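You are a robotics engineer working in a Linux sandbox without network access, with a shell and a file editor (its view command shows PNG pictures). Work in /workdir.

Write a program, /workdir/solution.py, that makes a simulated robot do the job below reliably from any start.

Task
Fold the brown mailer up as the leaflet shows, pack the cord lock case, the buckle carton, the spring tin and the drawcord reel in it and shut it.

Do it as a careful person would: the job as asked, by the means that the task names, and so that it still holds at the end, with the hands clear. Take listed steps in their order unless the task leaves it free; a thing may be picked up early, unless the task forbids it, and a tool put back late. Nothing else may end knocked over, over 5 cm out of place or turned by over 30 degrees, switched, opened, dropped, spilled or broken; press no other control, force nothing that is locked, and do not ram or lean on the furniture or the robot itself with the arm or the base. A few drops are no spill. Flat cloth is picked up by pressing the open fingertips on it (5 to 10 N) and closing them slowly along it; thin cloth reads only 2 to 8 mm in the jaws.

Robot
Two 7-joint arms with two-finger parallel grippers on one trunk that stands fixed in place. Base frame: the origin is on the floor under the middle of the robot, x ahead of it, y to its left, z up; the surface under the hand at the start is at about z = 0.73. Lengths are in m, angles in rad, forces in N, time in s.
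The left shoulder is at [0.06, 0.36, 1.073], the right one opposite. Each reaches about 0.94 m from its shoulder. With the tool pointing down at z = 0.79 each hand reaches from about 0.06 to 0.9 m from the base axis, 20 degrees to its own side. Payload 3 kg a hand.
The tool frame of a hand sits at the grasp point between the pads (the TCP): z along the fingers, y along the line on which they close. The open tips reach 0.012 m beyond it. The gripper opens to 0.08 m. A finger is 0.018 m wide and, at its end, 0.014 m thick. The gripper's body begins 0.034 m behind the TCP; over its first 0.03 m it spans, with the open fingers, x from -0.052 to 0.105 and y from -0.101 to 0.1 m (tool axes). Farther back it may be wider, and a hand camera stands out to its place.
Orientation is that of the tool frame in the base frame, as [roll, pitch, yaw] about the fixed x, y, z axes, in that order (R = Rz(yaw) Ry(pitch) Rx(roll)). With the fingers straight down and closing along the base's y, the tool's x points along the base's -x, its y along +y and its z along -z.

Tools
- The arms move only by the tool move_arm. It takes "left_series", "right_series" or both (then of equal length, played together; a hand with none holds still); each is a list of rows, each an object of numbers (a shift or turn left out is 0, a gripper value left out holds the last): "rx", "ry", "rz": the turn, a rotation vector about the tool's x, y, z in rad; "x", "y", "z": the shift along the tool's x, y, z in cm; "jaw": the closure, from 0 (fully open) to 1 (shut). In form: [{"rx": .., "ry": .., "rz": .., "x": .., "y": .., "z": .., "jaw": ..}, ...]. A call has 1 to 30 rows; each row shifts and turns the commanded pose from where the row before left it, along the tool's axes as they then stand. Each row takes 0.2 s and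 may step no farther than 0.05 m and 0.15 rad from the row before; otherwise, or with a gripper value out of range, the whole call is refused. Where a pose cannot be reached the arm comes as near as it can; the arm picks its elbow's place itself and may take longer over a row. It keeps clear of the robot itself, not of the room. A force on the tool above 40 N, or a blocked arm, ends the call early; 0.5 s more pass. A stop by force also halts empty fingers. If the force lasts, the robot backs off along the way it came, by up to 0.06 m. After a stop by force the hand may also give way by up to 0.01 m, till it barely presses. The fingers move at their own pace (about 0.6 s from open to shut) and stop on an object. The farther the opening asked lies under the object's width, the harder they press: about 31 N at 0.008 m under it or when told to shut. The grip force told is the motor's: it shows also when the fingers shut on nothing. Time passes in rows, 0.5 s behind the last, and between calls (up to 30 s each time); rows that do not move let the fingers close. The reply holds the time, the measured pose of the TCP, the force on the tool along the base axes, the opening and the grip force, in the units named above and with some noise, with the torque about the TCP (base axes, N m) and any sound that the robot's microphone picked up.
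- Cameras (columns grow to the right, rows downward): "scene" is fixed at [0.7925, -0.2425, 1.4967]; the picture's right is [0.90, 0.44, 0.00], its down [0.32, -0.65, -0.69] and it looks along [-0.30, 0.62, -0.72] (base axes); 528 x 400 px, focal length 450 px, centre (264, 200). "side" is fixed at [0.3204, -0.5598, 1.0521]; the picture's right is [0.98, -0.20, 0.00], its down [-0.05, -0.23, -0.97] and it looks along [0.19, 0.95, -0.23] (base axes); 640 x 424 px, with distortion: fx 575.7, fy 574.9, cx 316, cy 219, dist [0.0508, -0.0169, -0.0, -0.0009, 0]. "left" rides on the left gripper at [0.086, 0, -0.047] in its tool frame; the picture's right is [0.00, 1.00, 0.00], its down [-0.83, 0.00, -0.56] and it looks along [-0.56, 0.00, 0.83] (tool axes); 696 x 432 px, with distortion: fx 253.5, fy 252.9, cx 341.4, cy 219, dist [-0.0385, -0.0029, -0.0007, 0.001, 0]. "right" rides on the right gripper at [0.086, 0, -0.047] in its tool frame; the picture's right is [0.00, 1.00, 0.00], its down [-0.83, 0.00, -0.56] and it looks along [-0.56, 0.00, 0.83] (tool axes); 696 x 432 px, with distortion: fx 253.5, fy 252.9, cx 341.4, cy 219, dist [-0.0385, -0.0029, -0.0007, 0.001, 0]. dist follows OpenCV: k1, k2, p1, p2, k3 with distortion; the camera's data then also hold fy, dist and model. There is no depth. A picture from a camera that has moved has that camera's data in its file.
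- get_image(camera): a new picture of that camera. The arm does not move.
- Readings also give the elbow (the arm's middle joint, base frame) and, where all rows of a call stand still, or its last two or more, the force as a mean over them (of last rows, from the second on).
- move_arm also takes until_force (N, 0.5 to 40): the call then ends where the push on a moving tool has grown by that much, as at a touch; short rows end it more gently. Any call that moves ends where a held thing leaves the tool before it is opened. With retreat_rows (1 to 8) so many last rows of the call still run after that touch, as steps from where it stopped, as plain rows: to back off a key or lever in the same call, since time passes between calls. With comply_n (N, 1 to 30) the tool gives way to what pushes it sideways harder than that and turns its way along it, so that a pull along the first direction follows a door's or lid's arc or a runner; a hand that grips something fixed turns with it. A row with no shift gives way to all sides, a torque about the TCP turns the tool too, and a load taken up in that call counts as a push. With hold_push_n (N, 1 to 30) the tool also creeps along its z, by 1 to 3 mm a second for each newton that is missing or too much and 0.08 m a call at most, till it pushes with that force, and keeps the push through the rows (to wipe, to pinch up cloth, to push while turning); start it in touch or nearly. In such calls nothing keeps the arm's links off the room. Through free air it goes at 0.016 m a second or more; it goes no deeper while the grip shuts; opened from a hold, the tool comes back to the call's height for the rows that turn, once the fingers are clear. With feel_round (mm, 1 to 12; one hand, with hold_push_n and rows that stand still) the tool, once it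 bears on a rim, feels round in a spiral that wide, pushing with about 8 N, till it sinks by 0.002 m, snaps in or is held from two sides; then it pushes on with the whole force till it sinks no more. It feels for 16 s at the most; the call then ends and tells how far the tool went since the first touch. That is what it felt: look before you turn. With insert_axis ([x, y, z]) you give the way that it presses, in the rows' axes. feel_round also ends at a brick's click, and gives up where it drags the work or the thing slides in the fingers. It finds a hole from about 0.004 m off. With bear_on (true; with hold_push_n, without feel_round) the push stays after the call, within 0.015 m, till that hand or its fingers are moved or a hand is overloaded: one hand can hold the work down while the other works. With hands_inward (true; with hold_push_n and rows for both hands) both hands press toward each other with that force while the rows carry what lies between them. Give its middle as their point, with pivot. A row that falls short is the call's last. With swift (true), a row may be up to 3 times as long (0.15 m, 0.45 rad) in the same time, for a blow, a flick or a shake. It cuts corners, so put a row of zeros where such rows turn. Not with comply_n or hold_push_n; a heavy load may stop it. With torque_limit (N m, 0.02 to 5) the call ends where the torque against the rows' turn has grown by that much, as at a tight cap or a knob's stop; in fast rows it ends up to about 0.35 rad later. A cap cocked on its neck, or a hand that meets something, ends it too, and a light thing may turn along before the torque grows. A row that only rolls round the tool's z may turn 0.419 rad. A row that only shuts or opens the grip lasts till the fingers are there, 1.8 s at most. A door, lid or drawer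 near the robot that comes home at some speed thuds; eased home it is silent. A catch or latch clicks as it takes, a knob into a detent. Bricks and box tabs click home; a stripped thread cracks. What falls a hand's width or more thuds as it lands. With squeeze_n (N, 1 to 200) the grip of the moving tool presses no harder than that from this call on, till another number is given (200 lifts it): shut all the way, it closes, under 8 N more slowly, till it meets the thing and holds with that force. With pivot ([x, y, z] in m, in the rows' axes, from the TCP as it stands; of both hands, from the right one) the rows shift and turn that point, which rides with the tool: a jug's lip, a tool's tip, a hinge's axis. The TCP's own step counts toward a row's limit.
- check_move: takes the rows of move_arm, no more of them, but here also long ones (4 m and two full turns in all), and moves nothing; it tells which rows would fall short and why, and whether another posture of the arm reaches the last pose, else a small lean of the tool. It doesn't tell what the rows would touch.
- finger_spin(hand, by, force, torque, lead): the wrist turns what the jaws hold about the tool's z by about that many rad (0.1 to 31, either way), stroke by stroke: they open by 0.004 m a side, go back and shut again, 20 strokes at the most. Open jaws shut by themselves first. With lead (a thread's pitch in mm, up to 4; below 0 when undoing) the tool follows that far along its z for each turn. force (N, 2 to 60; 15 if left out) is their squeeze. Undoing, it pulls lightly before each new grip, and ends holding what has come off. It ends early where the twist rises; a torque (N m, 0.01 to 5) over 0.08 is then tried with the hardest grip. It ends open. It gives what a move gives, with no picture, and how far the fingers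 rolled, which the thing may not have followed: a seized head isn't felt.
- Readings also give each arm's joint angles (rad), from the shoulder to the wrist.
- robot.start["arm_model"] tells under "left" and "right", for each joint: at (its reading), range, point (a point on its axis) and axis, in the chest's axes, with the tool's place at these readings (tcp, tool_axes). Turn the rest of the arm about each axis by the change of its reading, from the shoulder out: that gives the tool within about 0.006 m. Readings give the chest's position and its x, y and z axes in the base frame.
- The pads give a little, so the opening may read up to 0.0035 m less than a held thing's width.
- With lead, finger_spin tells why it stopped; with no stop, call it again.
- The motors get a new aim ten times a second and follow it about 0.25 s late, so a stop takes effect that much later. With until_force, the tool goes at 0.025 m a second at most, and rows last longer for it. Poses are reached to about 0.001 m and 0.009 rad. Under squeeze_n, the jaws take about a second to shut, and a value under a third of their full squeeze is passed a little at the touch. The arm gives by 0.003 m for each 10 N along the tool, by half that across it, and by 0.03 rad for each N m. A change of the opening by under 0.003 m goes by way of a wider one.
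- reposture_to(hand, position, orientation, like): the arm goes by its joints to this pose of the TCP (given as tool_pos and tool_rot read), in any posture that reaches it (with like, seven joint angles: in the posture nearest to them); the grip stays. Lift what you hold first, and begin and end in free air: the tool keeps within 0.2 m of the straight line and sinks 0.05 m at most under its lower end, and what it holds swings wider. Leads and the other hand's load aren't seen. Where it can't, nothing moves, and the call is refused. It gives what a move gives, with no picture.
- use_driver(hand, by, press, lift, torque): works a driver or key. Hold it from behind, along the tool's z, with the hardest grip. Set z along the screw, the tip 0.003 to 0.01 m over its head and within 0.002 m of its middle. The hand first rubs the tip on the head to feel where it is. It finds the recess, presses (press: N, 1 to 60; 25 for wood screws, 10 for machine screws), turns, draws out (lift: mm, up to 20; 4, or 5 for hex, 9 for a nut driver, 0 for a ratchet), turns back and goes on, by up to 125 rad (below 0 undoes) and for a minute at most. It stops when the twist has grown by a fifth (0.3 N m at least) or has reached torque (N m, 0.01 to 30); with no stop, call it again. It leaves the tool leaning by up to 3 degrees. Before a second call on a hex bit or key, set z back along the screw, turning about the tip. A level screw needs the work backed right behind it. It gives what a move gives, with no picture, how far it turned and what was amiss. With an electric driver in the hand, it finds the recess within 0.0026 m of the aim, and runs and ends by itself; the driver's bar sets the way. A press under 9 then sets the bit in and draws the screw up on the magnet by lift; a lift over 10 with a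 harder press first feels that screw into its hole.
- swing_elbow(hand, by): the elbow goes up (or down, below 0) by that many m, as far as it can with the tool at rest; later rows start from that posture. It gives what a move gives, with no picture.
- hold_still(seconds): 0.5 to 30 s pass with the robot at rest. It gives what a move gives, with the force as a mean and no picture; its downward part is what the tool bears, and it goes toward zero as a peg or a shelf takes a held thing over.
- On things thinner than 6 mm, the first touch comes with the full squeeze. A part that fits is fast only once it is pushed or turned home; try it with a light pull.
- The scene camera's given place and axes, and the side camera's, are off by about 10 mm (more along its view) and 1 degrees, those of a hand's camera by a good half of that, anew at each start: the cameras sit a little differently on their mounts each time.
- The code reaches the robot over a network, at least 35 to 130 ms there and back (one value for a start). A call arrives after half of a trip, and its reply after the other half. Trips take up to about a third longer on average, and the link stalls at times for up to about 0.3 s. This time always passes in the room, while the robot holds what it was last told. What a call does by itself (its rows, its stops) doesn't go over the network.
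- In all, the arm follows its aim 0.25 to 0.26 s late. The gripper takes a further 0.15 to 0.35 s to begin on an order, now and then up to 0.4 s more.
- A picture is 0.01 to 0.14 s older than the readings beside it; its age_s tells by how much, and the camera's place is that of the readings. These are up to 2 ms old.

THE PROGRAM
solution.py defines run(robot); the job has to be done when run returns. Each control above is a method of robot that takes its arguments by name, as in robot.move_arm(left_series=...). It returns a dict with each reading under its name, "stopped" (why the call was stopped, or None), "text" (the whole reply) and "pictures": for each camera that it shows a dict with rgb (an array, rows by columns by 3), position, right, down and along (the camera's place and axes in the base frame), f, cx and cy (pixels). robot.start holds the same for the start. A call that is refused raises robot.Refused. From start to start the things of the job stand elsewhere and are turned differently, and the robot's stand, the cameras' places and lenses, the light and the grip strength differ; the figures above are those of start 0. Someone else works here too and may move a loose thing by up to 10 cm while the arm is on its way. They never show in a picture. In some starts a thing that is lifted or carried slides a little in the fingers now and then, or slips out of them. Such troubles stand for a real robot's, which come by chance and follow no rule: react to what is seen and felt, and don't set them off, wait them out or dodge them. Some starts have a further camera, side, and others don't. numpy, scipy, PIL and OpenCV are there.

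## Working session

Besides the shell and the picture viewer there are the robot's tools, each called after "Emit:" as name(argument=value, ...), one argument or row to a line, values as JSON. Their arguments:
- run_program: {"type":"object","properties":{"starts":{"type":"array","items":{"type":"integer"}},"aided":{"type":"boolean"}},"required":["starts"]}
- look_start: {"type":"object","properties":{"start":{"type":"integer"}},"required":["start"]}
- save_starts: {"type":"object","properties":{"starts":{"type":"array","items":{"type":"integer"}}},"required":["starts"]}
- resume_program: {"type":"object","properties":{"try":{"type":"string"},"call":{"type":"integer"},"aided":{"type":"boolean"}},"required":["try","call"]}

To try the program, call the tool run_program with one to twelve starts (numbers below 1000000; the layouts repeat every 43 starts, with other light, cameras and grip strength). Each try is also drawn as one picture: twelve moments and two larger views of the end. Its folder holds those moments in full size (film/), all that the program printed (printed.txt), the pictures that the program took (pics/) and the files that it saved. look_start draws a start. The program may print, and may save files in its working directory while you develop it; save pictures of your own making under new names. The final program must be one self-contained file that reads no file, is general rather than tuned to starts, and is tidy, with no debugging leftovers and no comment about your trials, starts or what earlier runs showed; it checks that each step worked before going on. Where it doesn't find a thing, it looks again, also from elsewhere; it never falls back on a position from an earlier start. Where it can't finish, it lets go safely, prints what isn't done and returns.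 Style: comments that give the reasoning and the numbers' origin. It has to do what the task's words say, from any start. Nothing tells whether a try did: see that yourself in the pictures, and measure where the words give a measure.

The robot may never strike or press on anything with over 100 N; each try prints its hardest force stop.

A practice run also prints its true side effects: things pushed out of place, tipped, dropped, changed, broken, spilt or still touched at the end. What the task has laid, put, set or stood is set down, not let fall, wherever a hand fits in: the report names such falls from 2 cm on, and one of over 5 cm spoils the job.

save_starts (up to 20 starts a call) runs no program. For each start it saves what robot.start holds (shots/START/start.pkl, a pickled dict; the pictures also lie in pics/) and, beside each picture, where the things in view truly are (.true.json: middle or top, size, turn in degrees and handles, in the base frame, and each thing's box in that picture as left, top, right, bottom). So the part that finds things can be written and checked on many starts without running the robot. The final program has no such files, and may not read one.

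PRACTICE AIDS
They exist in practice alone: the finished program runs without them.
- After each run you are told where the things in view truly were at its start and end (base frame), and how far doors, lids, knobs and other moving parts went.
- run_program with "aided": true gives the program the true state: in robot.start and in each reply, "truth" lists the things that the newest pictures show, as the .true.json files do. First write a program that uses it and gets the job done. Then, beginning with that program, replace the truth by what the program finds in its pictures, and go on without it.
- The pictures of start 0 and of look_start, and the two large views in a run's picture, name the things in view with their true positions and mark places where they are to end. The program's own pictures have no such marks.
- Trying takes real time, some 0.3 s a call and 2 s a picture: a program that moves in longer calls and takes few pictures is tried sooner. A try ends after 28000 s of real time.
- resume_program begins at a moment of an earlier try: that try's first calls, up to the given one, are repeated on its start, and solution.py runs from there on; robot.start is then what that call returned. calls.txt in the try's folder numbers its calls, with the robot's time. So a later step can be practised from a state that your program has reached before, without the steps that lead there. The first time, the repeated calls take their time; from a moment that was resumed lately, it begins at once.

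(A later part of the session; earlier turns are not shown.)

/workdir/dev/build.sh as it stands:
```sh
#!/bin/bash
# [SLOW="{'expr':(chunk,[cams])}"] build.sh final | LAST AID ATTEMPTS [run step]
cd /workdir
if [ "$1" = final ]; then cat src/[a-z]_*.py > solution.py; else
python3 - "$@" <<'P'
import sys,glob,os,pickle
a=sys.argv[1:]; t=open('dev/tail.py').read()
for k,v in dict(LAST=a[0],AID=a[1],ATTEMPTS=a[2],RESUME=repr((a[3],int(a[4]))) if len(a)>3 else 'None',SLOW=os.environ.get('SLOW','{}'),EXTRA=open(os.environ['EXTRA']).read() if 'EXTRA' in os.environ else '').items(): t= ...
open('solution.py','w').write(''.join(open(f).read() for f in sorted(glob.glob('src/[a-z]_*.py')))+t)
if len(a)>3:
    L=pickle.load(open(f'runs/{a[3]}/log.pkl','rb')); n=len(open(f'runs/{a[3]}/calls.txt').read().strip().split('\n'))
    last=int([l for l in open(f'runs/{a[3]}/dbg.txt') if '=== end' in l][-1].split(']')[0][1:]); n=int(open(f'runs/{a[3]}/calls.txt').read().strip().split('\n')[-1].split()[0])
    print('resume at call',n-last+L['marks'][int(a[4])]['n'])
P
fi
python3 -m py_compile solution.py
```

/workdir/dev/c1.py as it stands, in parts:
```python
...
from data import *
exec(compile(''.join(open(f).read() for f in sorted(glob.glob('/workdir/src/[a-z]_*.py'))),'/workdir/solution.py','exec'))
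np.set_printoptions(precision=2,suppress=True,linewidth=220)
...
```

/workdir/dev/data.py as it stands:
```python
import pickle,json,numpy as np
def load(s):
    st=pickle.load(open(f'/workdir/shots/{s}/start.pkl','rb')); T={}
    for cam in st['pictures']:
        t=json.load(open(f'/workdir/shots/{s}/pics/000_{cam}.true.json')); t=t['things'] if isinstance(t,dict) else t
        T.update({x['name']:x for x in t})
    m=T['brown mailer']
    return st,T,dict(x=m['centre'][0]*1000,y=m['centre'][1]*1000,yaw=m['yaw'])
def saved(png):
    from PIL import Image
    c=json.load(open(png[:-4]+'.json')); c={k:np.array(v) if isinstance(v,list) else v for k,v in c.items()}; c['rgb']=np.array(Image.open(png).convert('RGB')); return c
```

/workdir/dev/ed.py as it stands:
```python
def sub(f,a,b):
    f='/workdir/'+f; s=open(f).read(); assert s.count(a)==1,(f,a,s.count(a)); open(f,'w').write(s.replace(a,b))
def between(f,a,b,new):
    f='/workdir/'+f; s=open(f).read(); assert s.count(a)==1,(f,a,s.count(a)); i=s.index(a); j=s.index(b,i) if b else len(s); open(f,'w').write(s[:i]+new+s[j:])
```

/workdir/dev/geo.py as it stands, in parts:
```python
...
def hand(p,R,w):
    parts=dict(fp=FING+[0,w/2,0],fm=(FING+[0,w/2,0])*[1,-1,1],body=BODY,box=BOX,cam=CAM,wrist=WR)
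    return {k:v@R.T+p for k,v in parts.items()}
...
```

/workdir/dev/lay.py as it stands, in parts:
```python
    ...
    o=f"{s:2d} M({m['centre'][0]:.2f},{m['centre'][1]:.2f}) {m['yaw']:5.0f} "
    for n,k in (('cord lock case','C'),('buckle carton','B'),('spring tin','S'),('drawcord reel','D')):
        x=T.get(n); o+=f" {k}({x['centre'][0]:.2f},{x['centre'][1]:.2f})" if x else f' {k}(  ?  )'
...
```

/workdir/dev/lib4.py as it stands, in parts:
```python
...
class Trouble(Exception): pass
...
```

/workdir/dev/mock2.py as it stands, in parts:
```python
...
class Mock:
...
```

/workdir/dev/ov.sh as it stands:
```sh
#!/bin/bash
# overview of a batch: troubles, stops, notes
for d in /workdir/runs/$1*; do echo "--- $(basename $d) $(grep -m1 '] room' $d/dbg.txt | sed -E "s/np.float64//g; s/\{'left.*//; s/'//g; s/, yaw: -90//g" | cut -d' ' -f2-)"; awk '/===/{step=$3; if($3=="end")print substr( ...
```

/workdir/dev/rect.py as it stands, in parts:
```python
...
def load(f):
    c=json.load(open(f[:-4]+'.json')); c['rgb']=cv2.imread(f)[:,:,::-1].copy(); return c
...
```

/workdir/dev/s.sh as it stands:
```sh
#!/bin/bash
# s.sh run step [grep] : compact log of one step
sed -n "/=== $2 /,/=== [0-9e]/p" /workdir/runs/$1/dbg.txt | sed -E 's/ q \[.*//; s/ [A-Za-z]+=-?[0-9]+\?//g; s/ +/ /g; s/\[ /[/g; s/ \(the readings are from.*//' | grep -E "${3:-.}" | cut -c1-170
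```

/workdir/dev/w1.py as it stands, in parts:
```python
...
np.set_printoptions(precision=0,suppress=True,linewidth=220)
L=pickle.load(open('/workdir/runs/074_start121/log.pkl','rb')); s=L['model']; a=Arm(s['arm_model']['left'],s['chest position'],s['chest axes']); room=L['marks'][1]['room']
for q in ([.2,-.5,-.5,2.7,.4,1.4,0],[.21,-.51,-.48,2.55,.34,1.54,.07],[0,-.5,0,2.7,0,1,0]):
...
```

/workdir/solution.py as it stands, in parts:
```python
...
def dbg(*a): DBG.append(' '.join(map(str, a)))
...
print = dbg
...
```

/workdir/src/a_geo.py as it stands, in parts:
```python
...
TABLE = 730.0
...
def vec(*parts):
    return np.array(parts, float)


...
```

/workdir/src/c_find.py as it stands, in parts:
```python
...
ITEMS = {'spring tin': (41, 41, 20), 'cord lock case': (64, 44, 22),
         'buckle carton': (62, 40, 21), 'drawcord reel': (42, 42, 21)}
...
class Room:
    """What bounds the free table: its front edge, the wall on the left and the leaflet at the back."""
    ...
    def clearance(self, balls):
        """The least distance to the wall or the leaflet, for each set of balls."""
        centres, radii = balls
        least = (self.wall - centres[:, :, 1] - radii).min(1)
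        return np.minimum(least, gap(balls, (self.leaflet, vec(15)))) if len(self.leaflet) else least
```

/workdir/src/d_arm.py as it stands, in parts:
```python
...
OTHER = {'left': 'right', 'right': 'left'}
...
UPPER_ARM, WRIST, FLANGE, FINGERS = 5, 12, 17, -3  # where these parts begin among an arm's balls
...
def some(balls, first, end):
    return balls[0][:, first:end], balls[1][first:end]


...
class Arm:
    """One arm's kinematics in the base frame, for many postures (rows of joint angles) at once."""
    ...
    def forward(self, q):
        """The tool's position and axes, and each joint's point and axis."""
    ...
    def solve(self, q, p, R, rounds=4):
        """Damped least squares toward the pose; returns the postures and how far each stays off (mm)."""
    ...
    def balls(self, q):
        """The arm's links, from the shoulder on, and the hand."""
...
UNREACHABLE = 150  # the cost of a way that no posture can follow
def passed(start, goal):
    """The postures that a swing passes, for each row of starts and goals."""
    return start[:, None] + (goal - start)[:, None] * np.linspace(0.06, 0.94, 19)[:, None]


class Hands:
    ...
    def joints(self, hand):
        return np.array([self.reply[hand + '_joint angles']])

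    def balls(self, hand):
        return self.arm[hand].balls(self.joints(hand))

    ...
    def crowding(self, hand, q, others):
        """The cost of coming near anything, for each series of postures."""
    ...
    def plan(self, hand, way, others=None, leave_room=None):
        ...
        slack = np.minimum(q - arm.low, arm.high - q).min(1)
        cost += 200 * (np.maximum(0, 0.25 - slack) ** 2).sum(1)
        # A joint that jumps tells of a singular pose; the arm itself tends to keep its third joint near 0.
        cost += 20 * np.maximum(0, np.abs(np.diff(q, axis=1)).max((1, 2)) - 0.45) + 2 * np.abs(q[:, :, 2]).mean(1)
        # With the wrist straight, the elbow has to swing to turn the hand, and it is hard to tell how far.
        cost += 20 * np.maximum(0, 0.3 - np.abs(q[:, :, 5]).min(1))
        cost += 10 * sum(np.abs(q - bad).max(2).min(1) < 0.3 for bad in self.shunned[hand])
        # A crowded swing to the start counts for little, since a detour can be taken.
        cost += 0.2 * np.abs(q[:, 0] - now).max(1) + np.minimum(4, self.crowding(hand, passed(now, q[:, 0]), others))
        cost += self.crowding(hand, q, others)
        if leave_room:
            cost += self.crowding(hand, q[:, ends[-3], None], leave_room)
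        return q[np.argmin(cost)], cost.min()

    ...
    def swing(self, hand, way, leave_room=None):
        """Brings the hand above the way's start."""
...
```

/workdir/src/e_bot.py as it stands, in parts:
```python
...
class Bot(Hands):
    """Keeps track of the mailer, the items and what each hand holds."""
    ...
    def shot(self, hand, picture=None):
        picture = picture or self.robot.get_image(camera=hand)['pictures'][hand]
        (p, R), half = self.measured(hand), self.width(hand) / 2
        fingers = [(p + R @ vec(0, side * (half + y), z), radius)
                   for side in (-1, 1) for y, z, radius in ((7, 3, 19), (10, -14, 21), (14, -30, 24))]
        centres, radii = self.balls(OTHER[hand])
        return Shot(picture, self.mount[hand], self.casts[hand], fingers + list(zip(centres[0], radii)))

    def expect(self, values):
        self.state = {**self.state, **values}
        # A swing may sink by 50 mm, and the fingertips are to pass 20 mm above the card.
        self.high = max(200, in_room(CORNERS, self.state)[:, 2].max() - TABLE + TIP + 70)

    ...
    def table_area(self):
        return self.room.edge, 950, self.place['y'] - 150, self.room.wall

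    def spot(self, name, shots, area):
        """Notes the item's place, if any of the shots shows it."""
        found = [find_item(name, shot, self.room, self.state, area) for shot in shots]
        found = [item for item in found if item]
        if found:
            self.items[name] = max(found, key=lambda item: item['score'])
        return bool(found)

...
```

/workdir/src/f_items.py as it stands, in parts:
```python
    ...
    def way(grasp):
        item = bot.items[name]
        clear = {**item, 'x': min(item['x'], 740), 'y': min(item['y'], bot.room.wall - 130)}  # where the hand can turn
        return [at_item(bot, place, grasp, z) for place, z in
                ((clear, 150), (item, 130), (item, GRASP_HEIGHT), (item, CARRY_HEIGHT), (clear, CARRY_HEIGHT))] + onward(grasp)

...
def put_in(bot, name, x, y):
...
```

View /workdir/runs/074_start121/pics/000_scene.png

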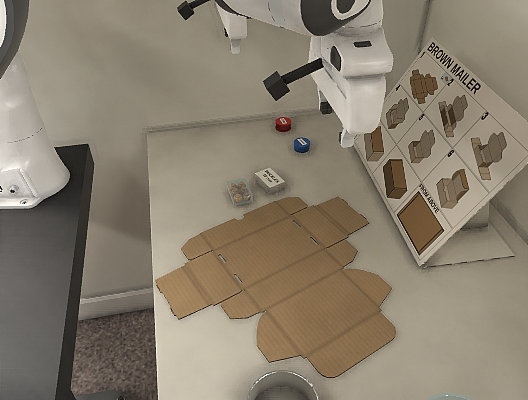

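```bash
cd /workdir/dev; cat > w2.py <<'E'
import glob,pickle,sys,os
exec(''.join(open(f).read() for f in sorted(glob.glob('/workdir/src/[a-z]_*.py'))))
np.set_printoptions(precision=2,suppress=True,linewidth=220)
L=pickle.load(open('/workdir/runs/074_start121/log.pkl','rb')); t=[t for t in L['taken'] if t['n']==330][0]; k=[k for k in L['looks'] if k['n']==326][0]
class R:
    start={**t['reply'],**L['model'],'right_joint angles':[-0.1,-1,0,2.8,0,1.4,-0.1]}
    def reposture_to(s,**kw): print(kw); raise SystemExit
bot=Bot(R()); m=L['marks'][9]; room=Room.__new__(Room); room.__dict__=m['room']; m['room']=room; [m.pop(x) for x in('T','n','aim')]; bot.__dict__.update(m); bot.expect(k['got']); bot.items['spring tin']=dict(x=461,y=309,yaw=0)
bot.clear_for=lambda *a:None
d=bot.detour
def det(hand,goal,others):
    r=d(hand,goal,others); print(bot.joints(hand),r); a=bot.arm[hand]
    q=np.vstack([passed(x[None],y[None])[0] for x,y in zip(np.vstack([bot.joints(hand),r]),r)])[::3]
    print(np.c_[q,a.forward(q)[0],bot.room.clearance(some(a.balls(q),UPPER_ARM,FINGERS))]); return r
bot.detour=det
put_in(bot,'spring tin',33,-4)
E
python3 w2.py; grep -c DIFFERS ../runs/07[34]*/dbg.txt ../runs/06*/dbg.txt | grep -v ':0' ; grep -h DIFFERS ../runs/074*/dbg.txt
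```

```text
[[ 0.01 -0.5   0.    2.65  0.01  0.99  0.01]] [[ 2.19  0.72 -2.14  2.54  0.66  1.14  1.17]]
[[   0.14   -0.42   -0.13    2.64    0.05    1.      0.08  432.23  339.62 1014.28   43.95]
 [   0.46   -0.24   -0.44    2.63    0.14    1.02    0.25  415.45  315.47  949.8    29.18]
 [   0.78   -0.06   -0.75    2.61    0.24    1.04    0.42  393.26  309.5   894.71   50.06]
 [   1.1     0.11   -1.07    2.6     0.34    1.06    0.59  380.05  322.73  862.36   97.16]
 [   1.42    0.29   -1.38    2.58    0.43    1.09    0.76  388.42  343.32  863.74  107.1 ]
 [   1.74    0.47   -1.7     2.57    0.53    1.11    0.93  418.43  350.71  905.29  126.  ]
 [   2.06    0.65   -2.01    2.55    0.62    1.13    1.1   452.53  327.81  987.02  157.32]]
{'hand': 'left', 'position': [0.4609999999999959, 0.3089999999999997, 1.0305492027770597], 'like': [2.194874350350368, 0.723821340134949, -2.1386869008022433, 2.543399740236513, 0.6619886822291555, 1.138913152599757, 1.1742211247624779], 'orientation': [-3.1415926535897927, -2.220446049250313e-16, -1.570796326794897]}
../runs/074_start112/dbg.txt:2
../runs/074_start114/dbg.txt:2
../runs/074_start115/dbg.txt:2
../runs/074_start116/dbg.txt:2
../runs/074_start117/dbg.txt:1
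../runs/074_start118/dbg.txt:3
../runs/074_start119/dbg.txt:1
../runs/074_start120/dbg.txt:2
../runs/074_start121/dbg.txt:2
../runs/074_start122/dbg.txt:4
../runs/074_start123/dbg.txt:2
../runs/060_start18/dbg.txt:3
../runs/060_start23/dbg.txt:1
../runs/060_start3/dbg.txt:4
../runs/060_start8/dbg.txt:2
../runs/062_start11/dbg.txt:2
../runs/062_start13/dbg.txt:3
../runs/062_start5/dbg.txt:2
../runs/062_start7/dbg.txt:2
../runs/063_start13/dbg.txt:2
../runs/063_start16/dbg.txt:1
../runs/063_start19/dbg.txt:3
../runs/063_start2/dbg.txt:4
../runs/063_start21/dbg.txt:1
../runs/064_start24/dbg.txt:4
../runs/064_start25/dbg.txt:2
../runs/064_start28/dbg.txt:3
../runs/064_start30/dbg.txt:2
../runs/064_start31/dbg.txt:1
../runs/064_start33/dbg.txt:1
../runs/064_start34/dbg.txt:1
../runs/064_start35/dbg.txt:4
../runs/064_start37/dbg.txt:1
../runs/065_start17/dbg.txt:4
../runs/065_start29/dbg.txt:1
../runs/065_start30/dbg.txt:4
../runs/065_start32/dbg.txt:3
../runs/065_start40/dbg.txt:3
../runs/065_start42/dbg.txt:3
../runs/065_start44/dbg.txt:4
../runs/065_start46/dbg.txt:3
../runs/065_start47/dbg.txt:3
../runs/065_start48/dbg.txt:4
../runs/065_start50/dbg.txt:2
../runs/066_start51/dbg.txt:1
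../runs/066_start52/dbg.txt:1
../runs/066_start54/dbg.txt:1
../runs/066_start56/dbg.txt:1
../runs/066_start57/dbg.txt:3
../runs/066_start59/dbg.txt:5
../runs/066_start61/dbg.txt:1
../runs/066_start62/dbg.txt:1
../runs/066_start83/dbg.txt:2
[330]    swing l cost 0.7 [ 0.4 -0.  -0.   2.2  0.2  0.9  1.9] DIFFERS [ 0.1 -0.   0.3  2.2  0.2  0.9  1.9]
[340]    swing l cost 0.4 [ 0.3  0.  -0.2  2.2  0.7  0.9  1.3] DIFFERS [0.1 0.  0.  2.2 0.7 0.9 1.3]
[293]    swing l cost 0.7 [ 0.4  0.  -0.   2.2  0.2  0.9  1.9] DIFFERS [0.1 0.  0.3 2.2 0.2 0.9 1.9]
[333]    swing r cost 0.3 [ 0.6  0.1 -0.2  2.2  0.7  0.8  1.4] DIFFERS [ 0.4  0.1 -0.   2.2  0.7  0.8  1.5]
[337]    swing l cost 0.4 [ 0.4  0.  -0.2  2.2  0.7  0.9  1.3] DIFFERS [ 0.2  0.  -0.   2.2  0.7  0.9  1.3]
[366]    swing r cost 0.3 [ 0.5  0.1 -0.2  2.2  0.7  0.8  1.4] DIFFERS [ 0.4  0.1 -0.   2.2  0.7  0.8  1.4]
[33]    swing r cost 9.5 [ 1.1  0.  -0.1  2.5  0.   0.7  0.2] DIFFERS [ 0.9  0.   0.   2.5 -0.   0.7  0.2]
[62]    swing l cost 0.4 [ 0.6  0.1 -0.2  2.4  0.   0.7 -1.1] DIFFERS [ 0.8  0.1 -0.3  2.4  0.   0.7 -1.2]
[152]    swing r cost 5.6 [ 1.5  0.  -1.   2.2  0.   1.  -1.1] DIFFERS [ 1.2  0.  -0.6  2.2  0.   1.  -1.1]
[303]    swing l cost 0.5 [ 0.4 -0.  -0.   2.2  0.2  0.9  1.8] DIFFERS [ 0.1 -0.   0.3  2.2  0.2  0.9  1.8]
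[313]    swing l cost 0.4 [ 0.3  0.1 -0.2  2.2  0.7  1.   1.3] DIFFERS [ 0.1  0.1 -0.   2.2  0.7  1.   1.3]
[342]    swing r cost 0.3 [ 0.6  0.  -0.2  2.2  0.7  0.8  1.5] DIFFERS [ 0.4  0.  -0.   2.2  0.7  0.8  1.5]
[133]    swing l cost 1.1 [ 0.3  0.  -0.1  2.2  0.   0.9  1.8] DIFFERS [0.1 0.  0.1 2.2 0.  1.  1.8]
[281]    swing l cost 0.5 [ 0.4 -0.1  0.1  2.2  0.   1.   0.5] DIFFERS [ 0.3 -0.1  0.2  2.2  0.   1.   0.5]
[288]    swing l cost 0.8 [ 0.1  0.1 -0.   2.1  0.   1.   1.5] DIFFERS [-0.1  0.1  0.2  2.1 -0.   1.   1.5]
[398]    swing l cost 0.5 [ 0.4 -0.  -0.   2.2  0.2  0.9  1.8] DIFFERS [ 0.1 -0.   0.3  2.2  0.2  0.9  1.8]
[437]    swing r cost 0.3 [ 0.5  0.1 -0.2  2.3  0.8  0.8  1.4] DIFFERS [0.4 0.1 0.  2.3 0.7 0.8 1.4]
[286]    swing l cost 0.7 [-0.2  0.1  0.2  1.8 -0.   1.3 -0.1] DIFFERS [-0.1  0.1  0.   1.8 -0.   1.3 -0.1]
[292]    swing l cost 0.7 [ 0.4 -0.  -0.   2.2  0.2  0.9  1.9] DIFFERS [ 0.2 -0.   0.2  2.2  0.2  0.9  1.9]
[302]    swing l cost 0.4 [ 0.3  0.1 -0.2  2.2  0.7  0.9  1.3] DIFFERS [0.1 0.1 0.  2.2 0.7 0.9 1.3]
[331]    swing r cost 0.3 [ 0.5  0.1 -0.2  2.2  0.7  0.8  1.4] DIFFERS [ 0.4  0.1 -0.   2.2  0.7  0.8  1.4]
[129]    swing l cost 1.0 [ 0.3  0.  -0.1  2.2  0.   1.   1.8] DIFFERS [0.1 0.  0.1 2.2 0.  1.  1.8]
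[309]    swing l cost 0.4 [ 0.1  0.1 -0.2  2.2  0.6  1.   1.2] DIFFERS [-0.   0.1 -0.   2.2  0.6  1.   1.2]
```

```bash
cd /workdir/dev; cat > x_stray.py <<'E'
_rep=Mock.reposture_to
def rep(s,hand,position,orientation,like):
    a=s.arm[hand]; q=s.q[hand]+(np.array([like])-s.q[hand])*np.linspace(0,1,21)[:,None]; p=a.forward(q)[0]
    sag=min(p[0,2],p[-1,2])-p[:,2].min(); d=p[-1]-p[0]; u=np.clip((p-p[0])@d/max(d@d,1e-6),0,1); dev=np.linalg.norm(p-p[0]-u[:,None]*d,axis=1).max()
    if sag>45 or dev>190: s.bot.info=getattr(s.bot,'info','')+f" {s.step}{hand[0]}:s{sag:.0f}d{dev:.0f}r{s.bot.room.clearance(some(a.balls(q),UPPER_ARM,FINGERS)).min():.0f}"
    return _rep(s,hand,position,orientation,like)
Mock.reposture_to=rep
E
cat > allm.sh <<'E'
#!/bin/bash
cd /workdir/dev; S=${1:-1}; (python3 mock2.py $(seq 0 $((2*S)) 42) > /tmp/ma.txt 2>&1 &  python3 mock2.py $(seq $S $((2*S)) 42) > /tmp/mb.txt 2>&1; wait); cat /tmp/ma.txt /tmp/mb.txt | sort -n
E
chmod +x allm.sh; X=x_stray.py ./allm.sh 3 | sed -E 's/ sim.*\]//; s/ [0-9]+:[^ ]*//g'
```

```text
0 X420/490 Y124  5l:s133d135r79 6r:s220d225r173 7r:s90d92r302 
3 X420/490 Y188  3r:s0d199r275 5r:s48d50r337 5l:s142d142r173 6r:s212d215r217 6r:s46d46r391 
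6 X407/490 Y136  5l:s135d136r91 6r:s226d231r149 7r:s93d95r284 
9 X420/490 Y82  5l:s144d149r91 6r:s0d230r249 6r:s47d49r348 7r:s139d145r298 11l:s45d51r63 12l:s122d122r53 13l:s73d117r29 
12 X395/490 Y142  5r:s51d51r276 5l:s135d137r96 6r:s235d241r132 
15 X429/529 Y78  5r:s48d49r386 5l:s121d123r106 7r:s84d85r379 
18 X401/490 Y24  6l:s104d104r61 6r:s49d234r214 6r:s124d126r278 6r:s86d87r275 7r:s138d147r265 11l:s80d80r78 16r:s97d114r239 16r:s79d101r266 
21 X420/490 Y82  3r:s56d58r231 5l:s144d149r91 6r:s0d231r242 6r:s47d49r341 7r:s139d145r291 
24 X377/490 Y34  6r:s54d54r190 6r:s124d126r257 7r:s144d152r242 16r:s96d113r219 16r:s77d99r248 
27 X353/488 Y84  1l:s115d134r64 2l:s71d74r54 5l:s146d151r92 6r:s48d49r274 7r:s139d146r224 
30 X349/484 Y82  5l:s131d134r40 6l:s97d97r89 7r:s142d149r225 10l:s154d154r65 
33 X420/490 Y128  5l:s134d136r83 6r:s220d225r237 7r:s88d90r368 
36 X420/493 Y20  3r:s74d80r239 3r:s110d126r462 5r:s0d219r394 6r:s51d213r331 6r:s123d125r393 6r:s88d89r390 7r:s146d155r380 16r:s98d114r355 16r:s79d101r382 
39 X403/490 Y124  5l:s133d135r79 6r:s233d239r142 7r:s90d92r280 
42 X413/490 Y32  5r:s0d219r291 6l:s103d103r68 6r:s51d221r225 6r:s124d126r286 6r:s81d82r287 7r:s136d144r276 11l:s114d117r62 16r:s97d114r249 16r:s77d99r278 
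```

```bash
cd /workdir/dev; python3 - <<'E'
from ed import *
between('src/d_arm.py',"    def detour(self","    def swing(self",
'''    def swing_cost(self, hand, start, goal, others):
        """For each row of starts and goals: the swing's cost, and the tool's least height on the way."""
        arm, q = self.arm[hand], passed(start, goal)
        heights = arm.forward(q.reshape(-1, 7))[0][:, 2].reshape(len(q), -1) - TABLE
        cost = self.crowding(hand, q, others)
        if self.room:
            # Rather than let the tool sink by 50 mm, the robot takes a way of its own, some 100 mm off this one.
            # Between the postures looked at, which leave out the ends, that is a sinking of 35 mm.
            sinks = heights.min(1) < heights[:, [0, -1]].min(1) - 35
            clearance = self.room.clearance(some(arm.balls(q), UPPER_ARM, FINGERS)).reshape(len(q), -1).min(1)
            cost += sinks * np.maximum(0, 100 - clearance) / 5
        return cost, heights.min(1)

    def detour(self, hand, goal, others):
        """The postures to swing through: the goal, and before it one raised or turned aside if that gives more room."""
        arm, now, goal = self.arm[hand], self.joints(hand), goal[None]
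        direct = self.swing_cost(hand, now, goal, others)[0][0]
        if direct < 1.5:
            return goal
        vias = [now + share * (goal - now) + vec(turn, -lift, 0, bend, 0, 0, 0) for share in (0, 0.5, 1)
                for turn in (-0.7, 0, 0.7) for lift in (-0.4, 0, 0.4, 0.8) for bend in (-0.5, 0, 0.4)]
        vias = np.clip(np.vstack(vias), arm.low + 0.1, arm.high - 0.1)
        costs, lowest = zip(self.swing_cost(hand, now, vias, others), self.swing_cost(hand, vias, goal, others))
        cost = 1 + np.maximum(*costs) + np.maximum(0, self.high - 30 - np.minimum(*lowest))
        if min(direct, cost.min()) > UNREACHABLE:
            raise Trouble(f'the {hand} arm has no room to swing')
        return goal if direct < cost.min() else np.vstack([vias[np.argmin(cost)], goal])

''')
E
python3 w2.py;  X=x_stray.py ./allm.sh 3 | sed -E 's/ sim.*\]//; s/ [0-9]+r?:[^ ]*//g'
```

```text
[[ 0.01 -0.5   0.    2.65  0.01  0.99  0.01]] [[ 2.19  0.72 -2.14  2.54  0.66  1.14  1.17]]
[[   0.14   -0.42   -0.13    2.64    0.05    1.      0.08  432.23  339.62 1014.28   43.95]
 [   0.46   -0.24   -0.44    2.63    0.14    1.02    0.25  415.45  315.47  949.8    29.18]
 [   0.78   -0.06   -0.75    2.61    0.24    1.04    0.42  393.26  309.5   894.71   50.06]
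 [   1.1     0.11   -1.07    2.6     0.34    1.06    0.59  380.05  322.73  862.36   97.16]
 [   1.42    0.29   -1.38    2.58    0.43    1.09    0.76  388.42  343.32  863.74  107.1 ]
 [   1.74    0.47   -1.7     2.57    0.53    1.11    0.93  418.43  350.71  905.29  126.  ]
 [   2.06    0.65   -2.01    2.55    0.62    1.13    1.1   452.53  327.81  987.02  157.32]]
{'hand': 'left', 'position': [0.4609999999999959, 0.3089999999999997, 1.0305492027770597], 'like': [2.194874350350368, 0.723821340134949, -2.1386869008022433, 2.543399740236513, 0.6619886822291555, 1.138913152599757, 1.1742211247624779], 'orientation': [-3.1415926535897927, -2.220446049250313e-16, -1.570796326794897]}
0 X420/490 Y124  
3 X420/490 Y188  5l:s142d142r173 
6 X407/490 Y136  
9 X420/490 Y82  11l:s45d51r63 
12 X395/490 Y142  5l:s135d137r96 
15 X429/529 Y78  5l:s121d123r106 
18 X401/490 Y24  
21 X420/490 Y82  
24 X377/490 Y34  
27 X353/488 Y84  
30 X349/484 Y82  
33 X420/490 Y128  
36 X420/493 Y20  
39 X403/490 Y124  
42 X413/490 Y32  
```

```bash
cd /workdir/dev; python3 - <<'E'
from ed import *
sub('src/d_arm.py','''        vias = np.clip(np.vstack(vias), arm.low + 0.1, arm.high - 0.1)
''','''        # Where only the elbow swings round, the tool sinks halfway; there it may just be lifted.
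        halfway = passed(now, goal)[0, 5:14:2]
        p, R = arm.forward(halfway)[:2]
        vias += [arm.solve(halfway, p + vec(50, 0, lift), R, 8)[0] for lift in (100, 160, 220, 280)]
        vias = np.clip(np.vstack(vias), arm.low + 0.1, arm.high - 0.1)
''')
sub('src/d_arm.py',"np.minimum(4, self.crowding(hand, passed(now, q[:, 0]), others))","np.minimum(4, self.swing_cost(hand, now, q[:, 0], others)[0])")
E
python3 w2.py;  X=x_stray.py ./allm.sh 1 | sed -E 's/ sim.*\]//; s/ [0-9]+r:[^ ]*//g; s/ [357]:c[^ g]*( |$)/ /g;s/ [357]:c[^ g]*( |$)/ /g'
```

```text
[[ 0.01 -0.5   0.    2.65  0.01  0.99  0.01]] [[-0.2  -0.41  0.32  2.58  0.15  0.95 -1.57]]
[[   0.     -0.49    0.02    2.65    0.02    0.99   -0.09  437.22  350.41 1040.11   63.79]
 [  -0.03   -0.48    0.07    2.64    0.04    0.98   -0.32  441.19  344.64 1039.68   69.96]
 [  -0.06   -0.46    0.12    2.63    0.06    0.97   -0.55  445.08  338.6  1038.82   75.88]
 [  -0.09   -0.45    0.16    2.62    0.08    0.97   -0.78  448.88  332.3  1037.56   81.53]
 [  -0.13   -0.44    0.21    2.61    0.1     0.96   -1.01  452.58  325.75 1035.92   86.93]
 [  -0.16   -0.43    0.26    2.6     0.12    0.96   -1.24  456.16  318.96 1033.92   92.04]
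 [  -0.19   -0.41    0.3     2.59    0.15    0.95   -1.47  459.62  311.94 1031.59   96.88]]
{'hand': 'left', 'position': [0.46100000000000013, 0.3090000000000002, 1.0305492027770584], 'like': [-0.20203818056683862, -0.40658898048860126, 0.321518459828737, 2.5841358320640864, 0.15410487416761198, 0.9511106521189865, -1.5659256849076975], 'orientation': [3.141592653589793, 0.0, 1.5707963267948966]}
0 X420/490 Y124  5l:s138d139r117  
1 X420/490 Y84  5l:s152d157r108  
2 X420/505 Y36  12l:s97d98r101  0:c16 
3 X420/490 Y188  5l:s142d142r173  
4 X420/490 Y34   1:c10 11:c14
5 X379/490 Y134  1l:s93d93r118 5l:s139d140r125  1:c11 9:c11
6 X407/490 Y136  5l:s139d140r127  12:c57
7 X397/490 Y124  5l:s138d139r117  1:c13 9:c10 11:c12
8 X420/490 Y78  5l:s134d135r98  2:c39g-3 
9 X420/490 Y82  5l:s151d157r106 11l:s45d51r63  
10 X389/490 Y32   
11 X420/490 Y26  2l:s0d218r40  
12 X395/490 Y142  5l:s139d141r132  
13 X420/490 Y24   
14 X417/490 Y30  2l:s117d121r110  0:c12 
15 X429/529 Y78  5l:s121d123r106  
16 X403/490 Y30  10l:s95d99r81  
17 X420/501 Y28  11l:s46d56r58  
18 X401/490 Y24   1:c11r1 12:c14
19 X420/490 Y132  1l:s88d102r100 2l:s66d69r138 5l:s139d140r124  
20 X403/490 Y128  5l:s138d140r120  1:c27s0.01j0.7 2:c11g8 
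21 X420/490 Y82  5l:s152d157r106  
22 X420/490 Y40   
23 X443/543 Y82  5l:s110d112r111  
24 X377/490 Y34   0:c15s0.00 6:s0.00j0.8 
25 X420/490 Y132  5l:s138d140r124  
26 X420/490 Y30   
27 X353/488 Y84  5l:s153d159r107  1:c11 2:c16 6:s0.00 11:c12
28 X420/490 Y36   
29 X420/490 Y26  0l:s53d55r64  0:c12 1:c12 12:c13
30 X349/484 Y82  5l:s139d140r99  6:s0.00 
31 X420/490 Y86  5l:s152d157r110  
32 X420/490 Y32  10l:s68d73r133  0:c11 
33 X420/490 Y128  5l:s138d140r120  
34 X429/529 Y84  5l:s121d124r111  
35 X420/490 Y40  10l:s67d72r138  0:c16 
36 X420/493 Y20   0:c10 
37 X420/491 Y132  5l:s138d139r124  
38 X420/490 Y82  5l:s152d157r106  
39 X403/490 Y124  5l:s138d139r117  10:c19s0.00
40 X420/490 Y28   0:c11 
41 X389/490 Y84  5l:s152d157r108  12:c16
42 X413/490 Y32   0:c16 11:c31s0.02
```

```bash
cd /workdir/dev; python3 - <<'E'
from ed import *
between('src/d_arm.py',"    def swing_cost(self","    def detour(self",
'''    def swing_cost(self, hand, start, goal, others):
        """For each row of starts and goals: the swing's cost, and the tool's least height on the way."""
        arm, q = self.arm[hand], passed(start, goal)
        p = arm.forward(q.reshape(-1, 7))[0].reshape(len(q), -1, 3) - TABLE * Z
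        cost, lowest = self.crowding(hand, q, others), p[:, :, 2].min(1)
        if self.room:
            # Rather than let the tool sink by 50 mm or stray by 200, the robot takes a way of its own, some
            # 100 mm off this one. The postures looked at leave out the ends, and so show 3/4 of either.
            sinks = lowest < p[:, [0, -1], 2].min(1) - 37
            strays = np.linalg.norm(p[:, p.shape[1] // 2] - p[:, [0, -1]].mean(1), axis=1) > 150
            clearance = self.room.clearance(some(arm.balls(q), UPPER_ARM, FINGERS)).reshape(len(q), -1).min(1)
            cost += (sinks | strays) * np.maximum(0, 100 - clearance) / 5
        return cost, lowest

''')
E
cd ..; dev/s.sh 074_start117 14 | cut -c1-150 | sed -n '1,24p'; dev/s.sh 074_start120 12 'SPOT|FAILED|^pack|swing|pick:1184'| cut -c1-150
```

```text
[320] === 14 bending the left wing t=638 real 448
[321] swing l cost 0.3 [0.2 0.1 -0.2 2.1 0.7 1. 1.2] 
[322] LOOK l 1.00 err(-1.7,1.3) -0.4 rP88(+3)
[323] approach:979 l [-175 106 114] e [0.8 0.1 0.9] F [0.6 0.2 -1. ] w 9.2 | rO=90 rbe=90 rP=85 B=84 rI=94 rfe=90 F=90 L=4 M(2,-1,1) y0 t0
[324] bend_wing:1985 l [-135 106 114] e [0.5 0.4 -0.5] F [-0.8 -0.5 0. ] w 9.2 | rO=90 rbe=90 rP=85 rI=94 rfe=90 F=90 lbe=89 lP=88 M(2,-1,1) y0 t0
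[325] bend_wing:1986 l [-98 48 114] e [-0.5 -0.1 0.1] F [-1.9 1.6 -0.6] w 40.0 | rO=90 rbe=90 rP=85 rI=94 rfe=90 lbe=90 lO=90 lP=88 lW=85 M(1,-2,3) y1
[326] bend_wing:1987 l [-75 46 114] e [-0.9 -1.1 0.2] F [-2.4 -1.6 0.7] w 28.6 | rO=90 rbe=90 rP=85 rI=94 rfe=90 L=3 lbe=90 lP=88 lW=130 M(1,-2,3) y1 
[327] bend_wing:1989 l [-72 53 114] e [0.2 -0.2 -1.2] F [-2. 0.1 0.6] w 9.3 | rO=90 rbe=90 rP=85 rI=94 rfe=90 lbe=90 lP=88 lW=165 M(1,-2,2) y0 t0
[328] bend_wing:1990 l [-72 54 114] e [0.2 -0.1 -0.6] F [-0.6 -0. 0.3] w 5.4 | rO=90 rbe=90 rP=85 rI=94 rfe=90 L=3 lbe=90 lP=88 lW=172 M(1,-2,2) y1 t0
[329] bend_wing:1991 l [-162 45 114] e [-0.1 0. 1. ] F [-0.1 0.7 0.4] w 49.9 | rO=90 rbe=90 rP=86 rI=94 rfe=90 F=89 lbe=90 lP=88 lW=95 M(1,-2,1) y1 t0
[330] bend_wing:1992 l [-162 45 286] e [-1. -1. 0.2] F [0.1 0.1 -0.2] w 49.9 | rO=90 rbe=90 rP=86 B=87 rI=94 rfe=90 F=89 L=3 T=47 M(1,-2,1) y1 t0
[331] LOOK l 0.99 err(-2.2,0.8) -0.1 lW73(-22)
bending the left wing: the left wing stands at 73 degrees
[332] release:997 r [160 -17 91] e [0. 0.1 -1.1] F [-0.5 0.5 0.5] w 63.8 | rO=90 rbe=90 rP=86 B=87 rI=94 rfe=90 F=89 L=3 M(4,-4,1) y1 t0
[333] let_go:1014 r [160 -17 286] e [1.1 0.7 -0.8] F [0.5 0.1 -1.2] w 63.8 | rO=90 rP=86 rI=94 rfe=90 L=3 lbe=90 lP=88 T=47 lW=95 M(4,-4,1) y1 t0
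[334] swing l cost 0.6 [0.3 -0.3 -0.1 2.5 -0. 1. -1.4] 
[335] swing r cost 0.7 [0.6 -0.2 -0.1 2.3 -0. 1. -1. ] 
[337] LOOK lr 0.99 err(-0.4,0.2) 0.7 B87(+0) L3(-0) T47(+0) lW95(+0)
[337] === 15 bending the right wing t=668 real 467
[301] swing l cost 0.8 [-0. 0.1 -0.2 2. 0. 1. 0.8] 
[303] SPOT drawcord reel (631,498) err(1.1,2.5) 0 score 0.87
[306] pick:1184 l [-423 84 23] e [0.3 -0.5 -0.1] F [-0.3 -0.2 0. ] w 0.2 | B=84 L=3 F=90 lfe=90 lO=90 lP=88 lbe=89 lI=92 M(0,-1,1) y0 t0
packing the drawcord reel: the drawcord reel is not in the jaws
[309] swing l cost 0.6 [0.1 -0.2 0.1 2.4 0. 1. -1.4] 
[310] swing r cost 0.3 [0.4 -0. 0. 2.2 0. 1. -1.1] 
[313] swing l cost 1.2 [0.3 0.2 -0.6 2. 0.1 1. 0.8] 
[315] SPOT drawcord reel (543,547) err(-0.7,3.2) 0 score 0.89
[316] swing:860 l [-423 84 300] e [-0.2 1.8 1. ] F [0.9 -0.4 -0.5] w 57.9 | rbe=89 rP=82 rO=90 rI=98 rfe=90 L=3 F=90 M(1,-1,1) y0 t0
[316] swing FAILED left 170.50007300736937 [[0.3 0.2 -0.5 2. 0.1 1. 0.7]]
packing the drawcord reel: the left arm cannot reach
[317] swing l cost 0.5 [0.1 -0.2 0.1 2.4 0. 1. -1.4] 
[318] swing r cost 0.1 [0.4 -0. 0. 2.2 0. 1. -1.1] 
[321] swing l cost 3.0 [1.5 0.6 -1.8 2.3 0.7 1.1 1.1] 
[323] SPOT drawcord reel (542,548) err(-1.8,4.1) 0 score 0.90
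[326] pick:1184 l [544 540 23] e [0.9 0.4 -0.5] F [0.3 0. 0.9] w 40.9 | rbe=89 rP=82 rO=90 rI=98 rfe=90 L=3 F=90 M(536,77,1) y-91 t0
[332] swing l cost 0.9 [0.1 -0.1 -0.3 2.3 -0. 0.9 0.9] 
[334] SPOT drawcord reel (544,473) err(1.3,2.2) 0 score 0.87
[337] pick:1184 l [-396 -3 23] e [0.6 0.3 -0.3] F [0. -0.1 -0.3] w 40.7 | rbe=89 rP=82 rO=90 rI=98 rfe=90 L=3 lfe=90 lO=90 M(1,-1,1) y1 t0
```

```bash
cd /workdir/dev; cat > c4.py <<'E'
import glob,pickle,sys,os,re
os.environ['OMP_NUM_THREADS']=os.environ['OPENBLAS_NUM_THREADS']='1'
from data import saved
exec(''.join(open(f).read() for f in sorted(glob.glob('/workdir/src/[a-e]_*.py'))))
cv2.setNumThreads(1); np.set_printoptions(precision=2,suppress=True,linewidth=220)
v=sys.argv[1]; res={n:[] for n in ITEMS}
for run in sys.argv[2:]:
    L=pickle.load(open(f'{run}/log.pkl','rb')); s=L['model']; b=Bot.__new__(Bot); b.arm={h:Arm(s['arm_model'][h],s['chest position'],s['chest axes']) for h in OTHER}; b.mount=L['mount']
    P=sorted(f for f in glob.glob(f'{run}/pics/*.png') if '/000_' not in f and f.endswith(('left.png','right.png')))[-len(L['taken']):]
    if len(P)<len(L['taken']) or 1 not in L['marks']: continue
    room=Room.__new__(Room); room.__dict__=L['marks'][1]['room']; b.room=room; b.place=L['marks'][1]['place']; b.casts={h:[] for h in OTHER}; S={}
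    for t,f in zip(L['taken'],P):
        if v=='own': b.casts={h:[] for h in OTHER}
        b.reply=t['reply']; S[t['n']]=(b.shot(t['hand'],saved(f)),t)
    for n,name in re.findall(r'\[(\d+)\] SPOT ([a-z ]+?) \(',open(run+'/dbg.txt').read()):
        sh,t=S[int(n)]; tr=t['things'].get(name)
        if not tr: continue
        x,y=np.array(tr['centre'][:2])*1000; b.state=t['true']; b.items={}
        ok=b.spot(name,[sh]+[S[1][0]]*(int(n)<16),b.table_area() if int(n)<16 else (x-110,x+110,y-110,y+110)); i=b.items.get(name)
        res[name].append((i['score'],np.hypot(i['x']-x,i['y']-y)) if ok else (0,999))
for n,r in res.items(): r=np.array(r); print(v,n,len(r),np.percentile(r[:,0],[0,5,50]),np.percentile(r[:,1],[50,90,100]))
E
R="../runs/074* ../runs/066*"; python3 c4.py own $R > /tmp/a & python3 c4.py med $R; wait; cat /tmp/a
```

```text
med spring tin 30 [0.81 0.83 0.85] [2.68 4.26 4.65]
med cord lock case 24 [0.5 0.5 0.7] [0.97 1.57 1.85]
med buckle carton 30 [0.18 0.2  0.29] [1.13 2.1  3.78]
med drawcord reel 30 [0.8  0.84 0.87] [2.26 2.96 4.49]
own spring tin 30 [0.82 0.83 0.85] [2.68 4.24 4.64]
own cord lock case 24 [0.5 0.5 0.7] [0.97 1.57 1.85]
own buckle carton 30 [0.18 0.2  0.29] [1.13 2.1  3.78]
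own drawcord reel 30 [0.8  0.84 0.87] [2.26 2.96 4.49]
```

```bash
cd /workdir; mkdir -p bak/src_075; cp src/* bak/src_075/; cd dev; LAST=2 X=x_stray.py python3 mock2.py 11; cd ..; sed -i "s|/^\[a-zA-Z\]\|STOP\|NOTE/{|/^[a-zA-Z]\|STOP\|NOTE/{ if((step==7\|\|step==8) \&\& \$0 ~ /STOP.*left the tool/) next;|; s/substr(\$0,1,150)/substr(\$0,1,170)/" dev/ov.sh; dev/ov.sh 074_start112; dev/build.sh 99 0 6
```

```text
11 X420/490 Y26 sim 84 cpu 4 [d]  0r:s45d49r294 
--- 074_start112 room 304.0 552.0 762.0 {x: 420, y: 32.0} {x: 490, y: 32.0} 
  12: [292] STOP stopped in row 13 (left hand): the held thing left the tool
  12: packing the drawcord reel: stopped in row 13 (left hand): the held thing left the tool
[390] === end t=724 real 524 rO=90 rP=87 rbe=90? rI=92 rfe=90? B=90? F=89? rW=94 L=92? lI=92 lbe=90 lO=90 lW=97 lP=87 lfe=90 T=88? M(1,-1,1) y-0 t0
```

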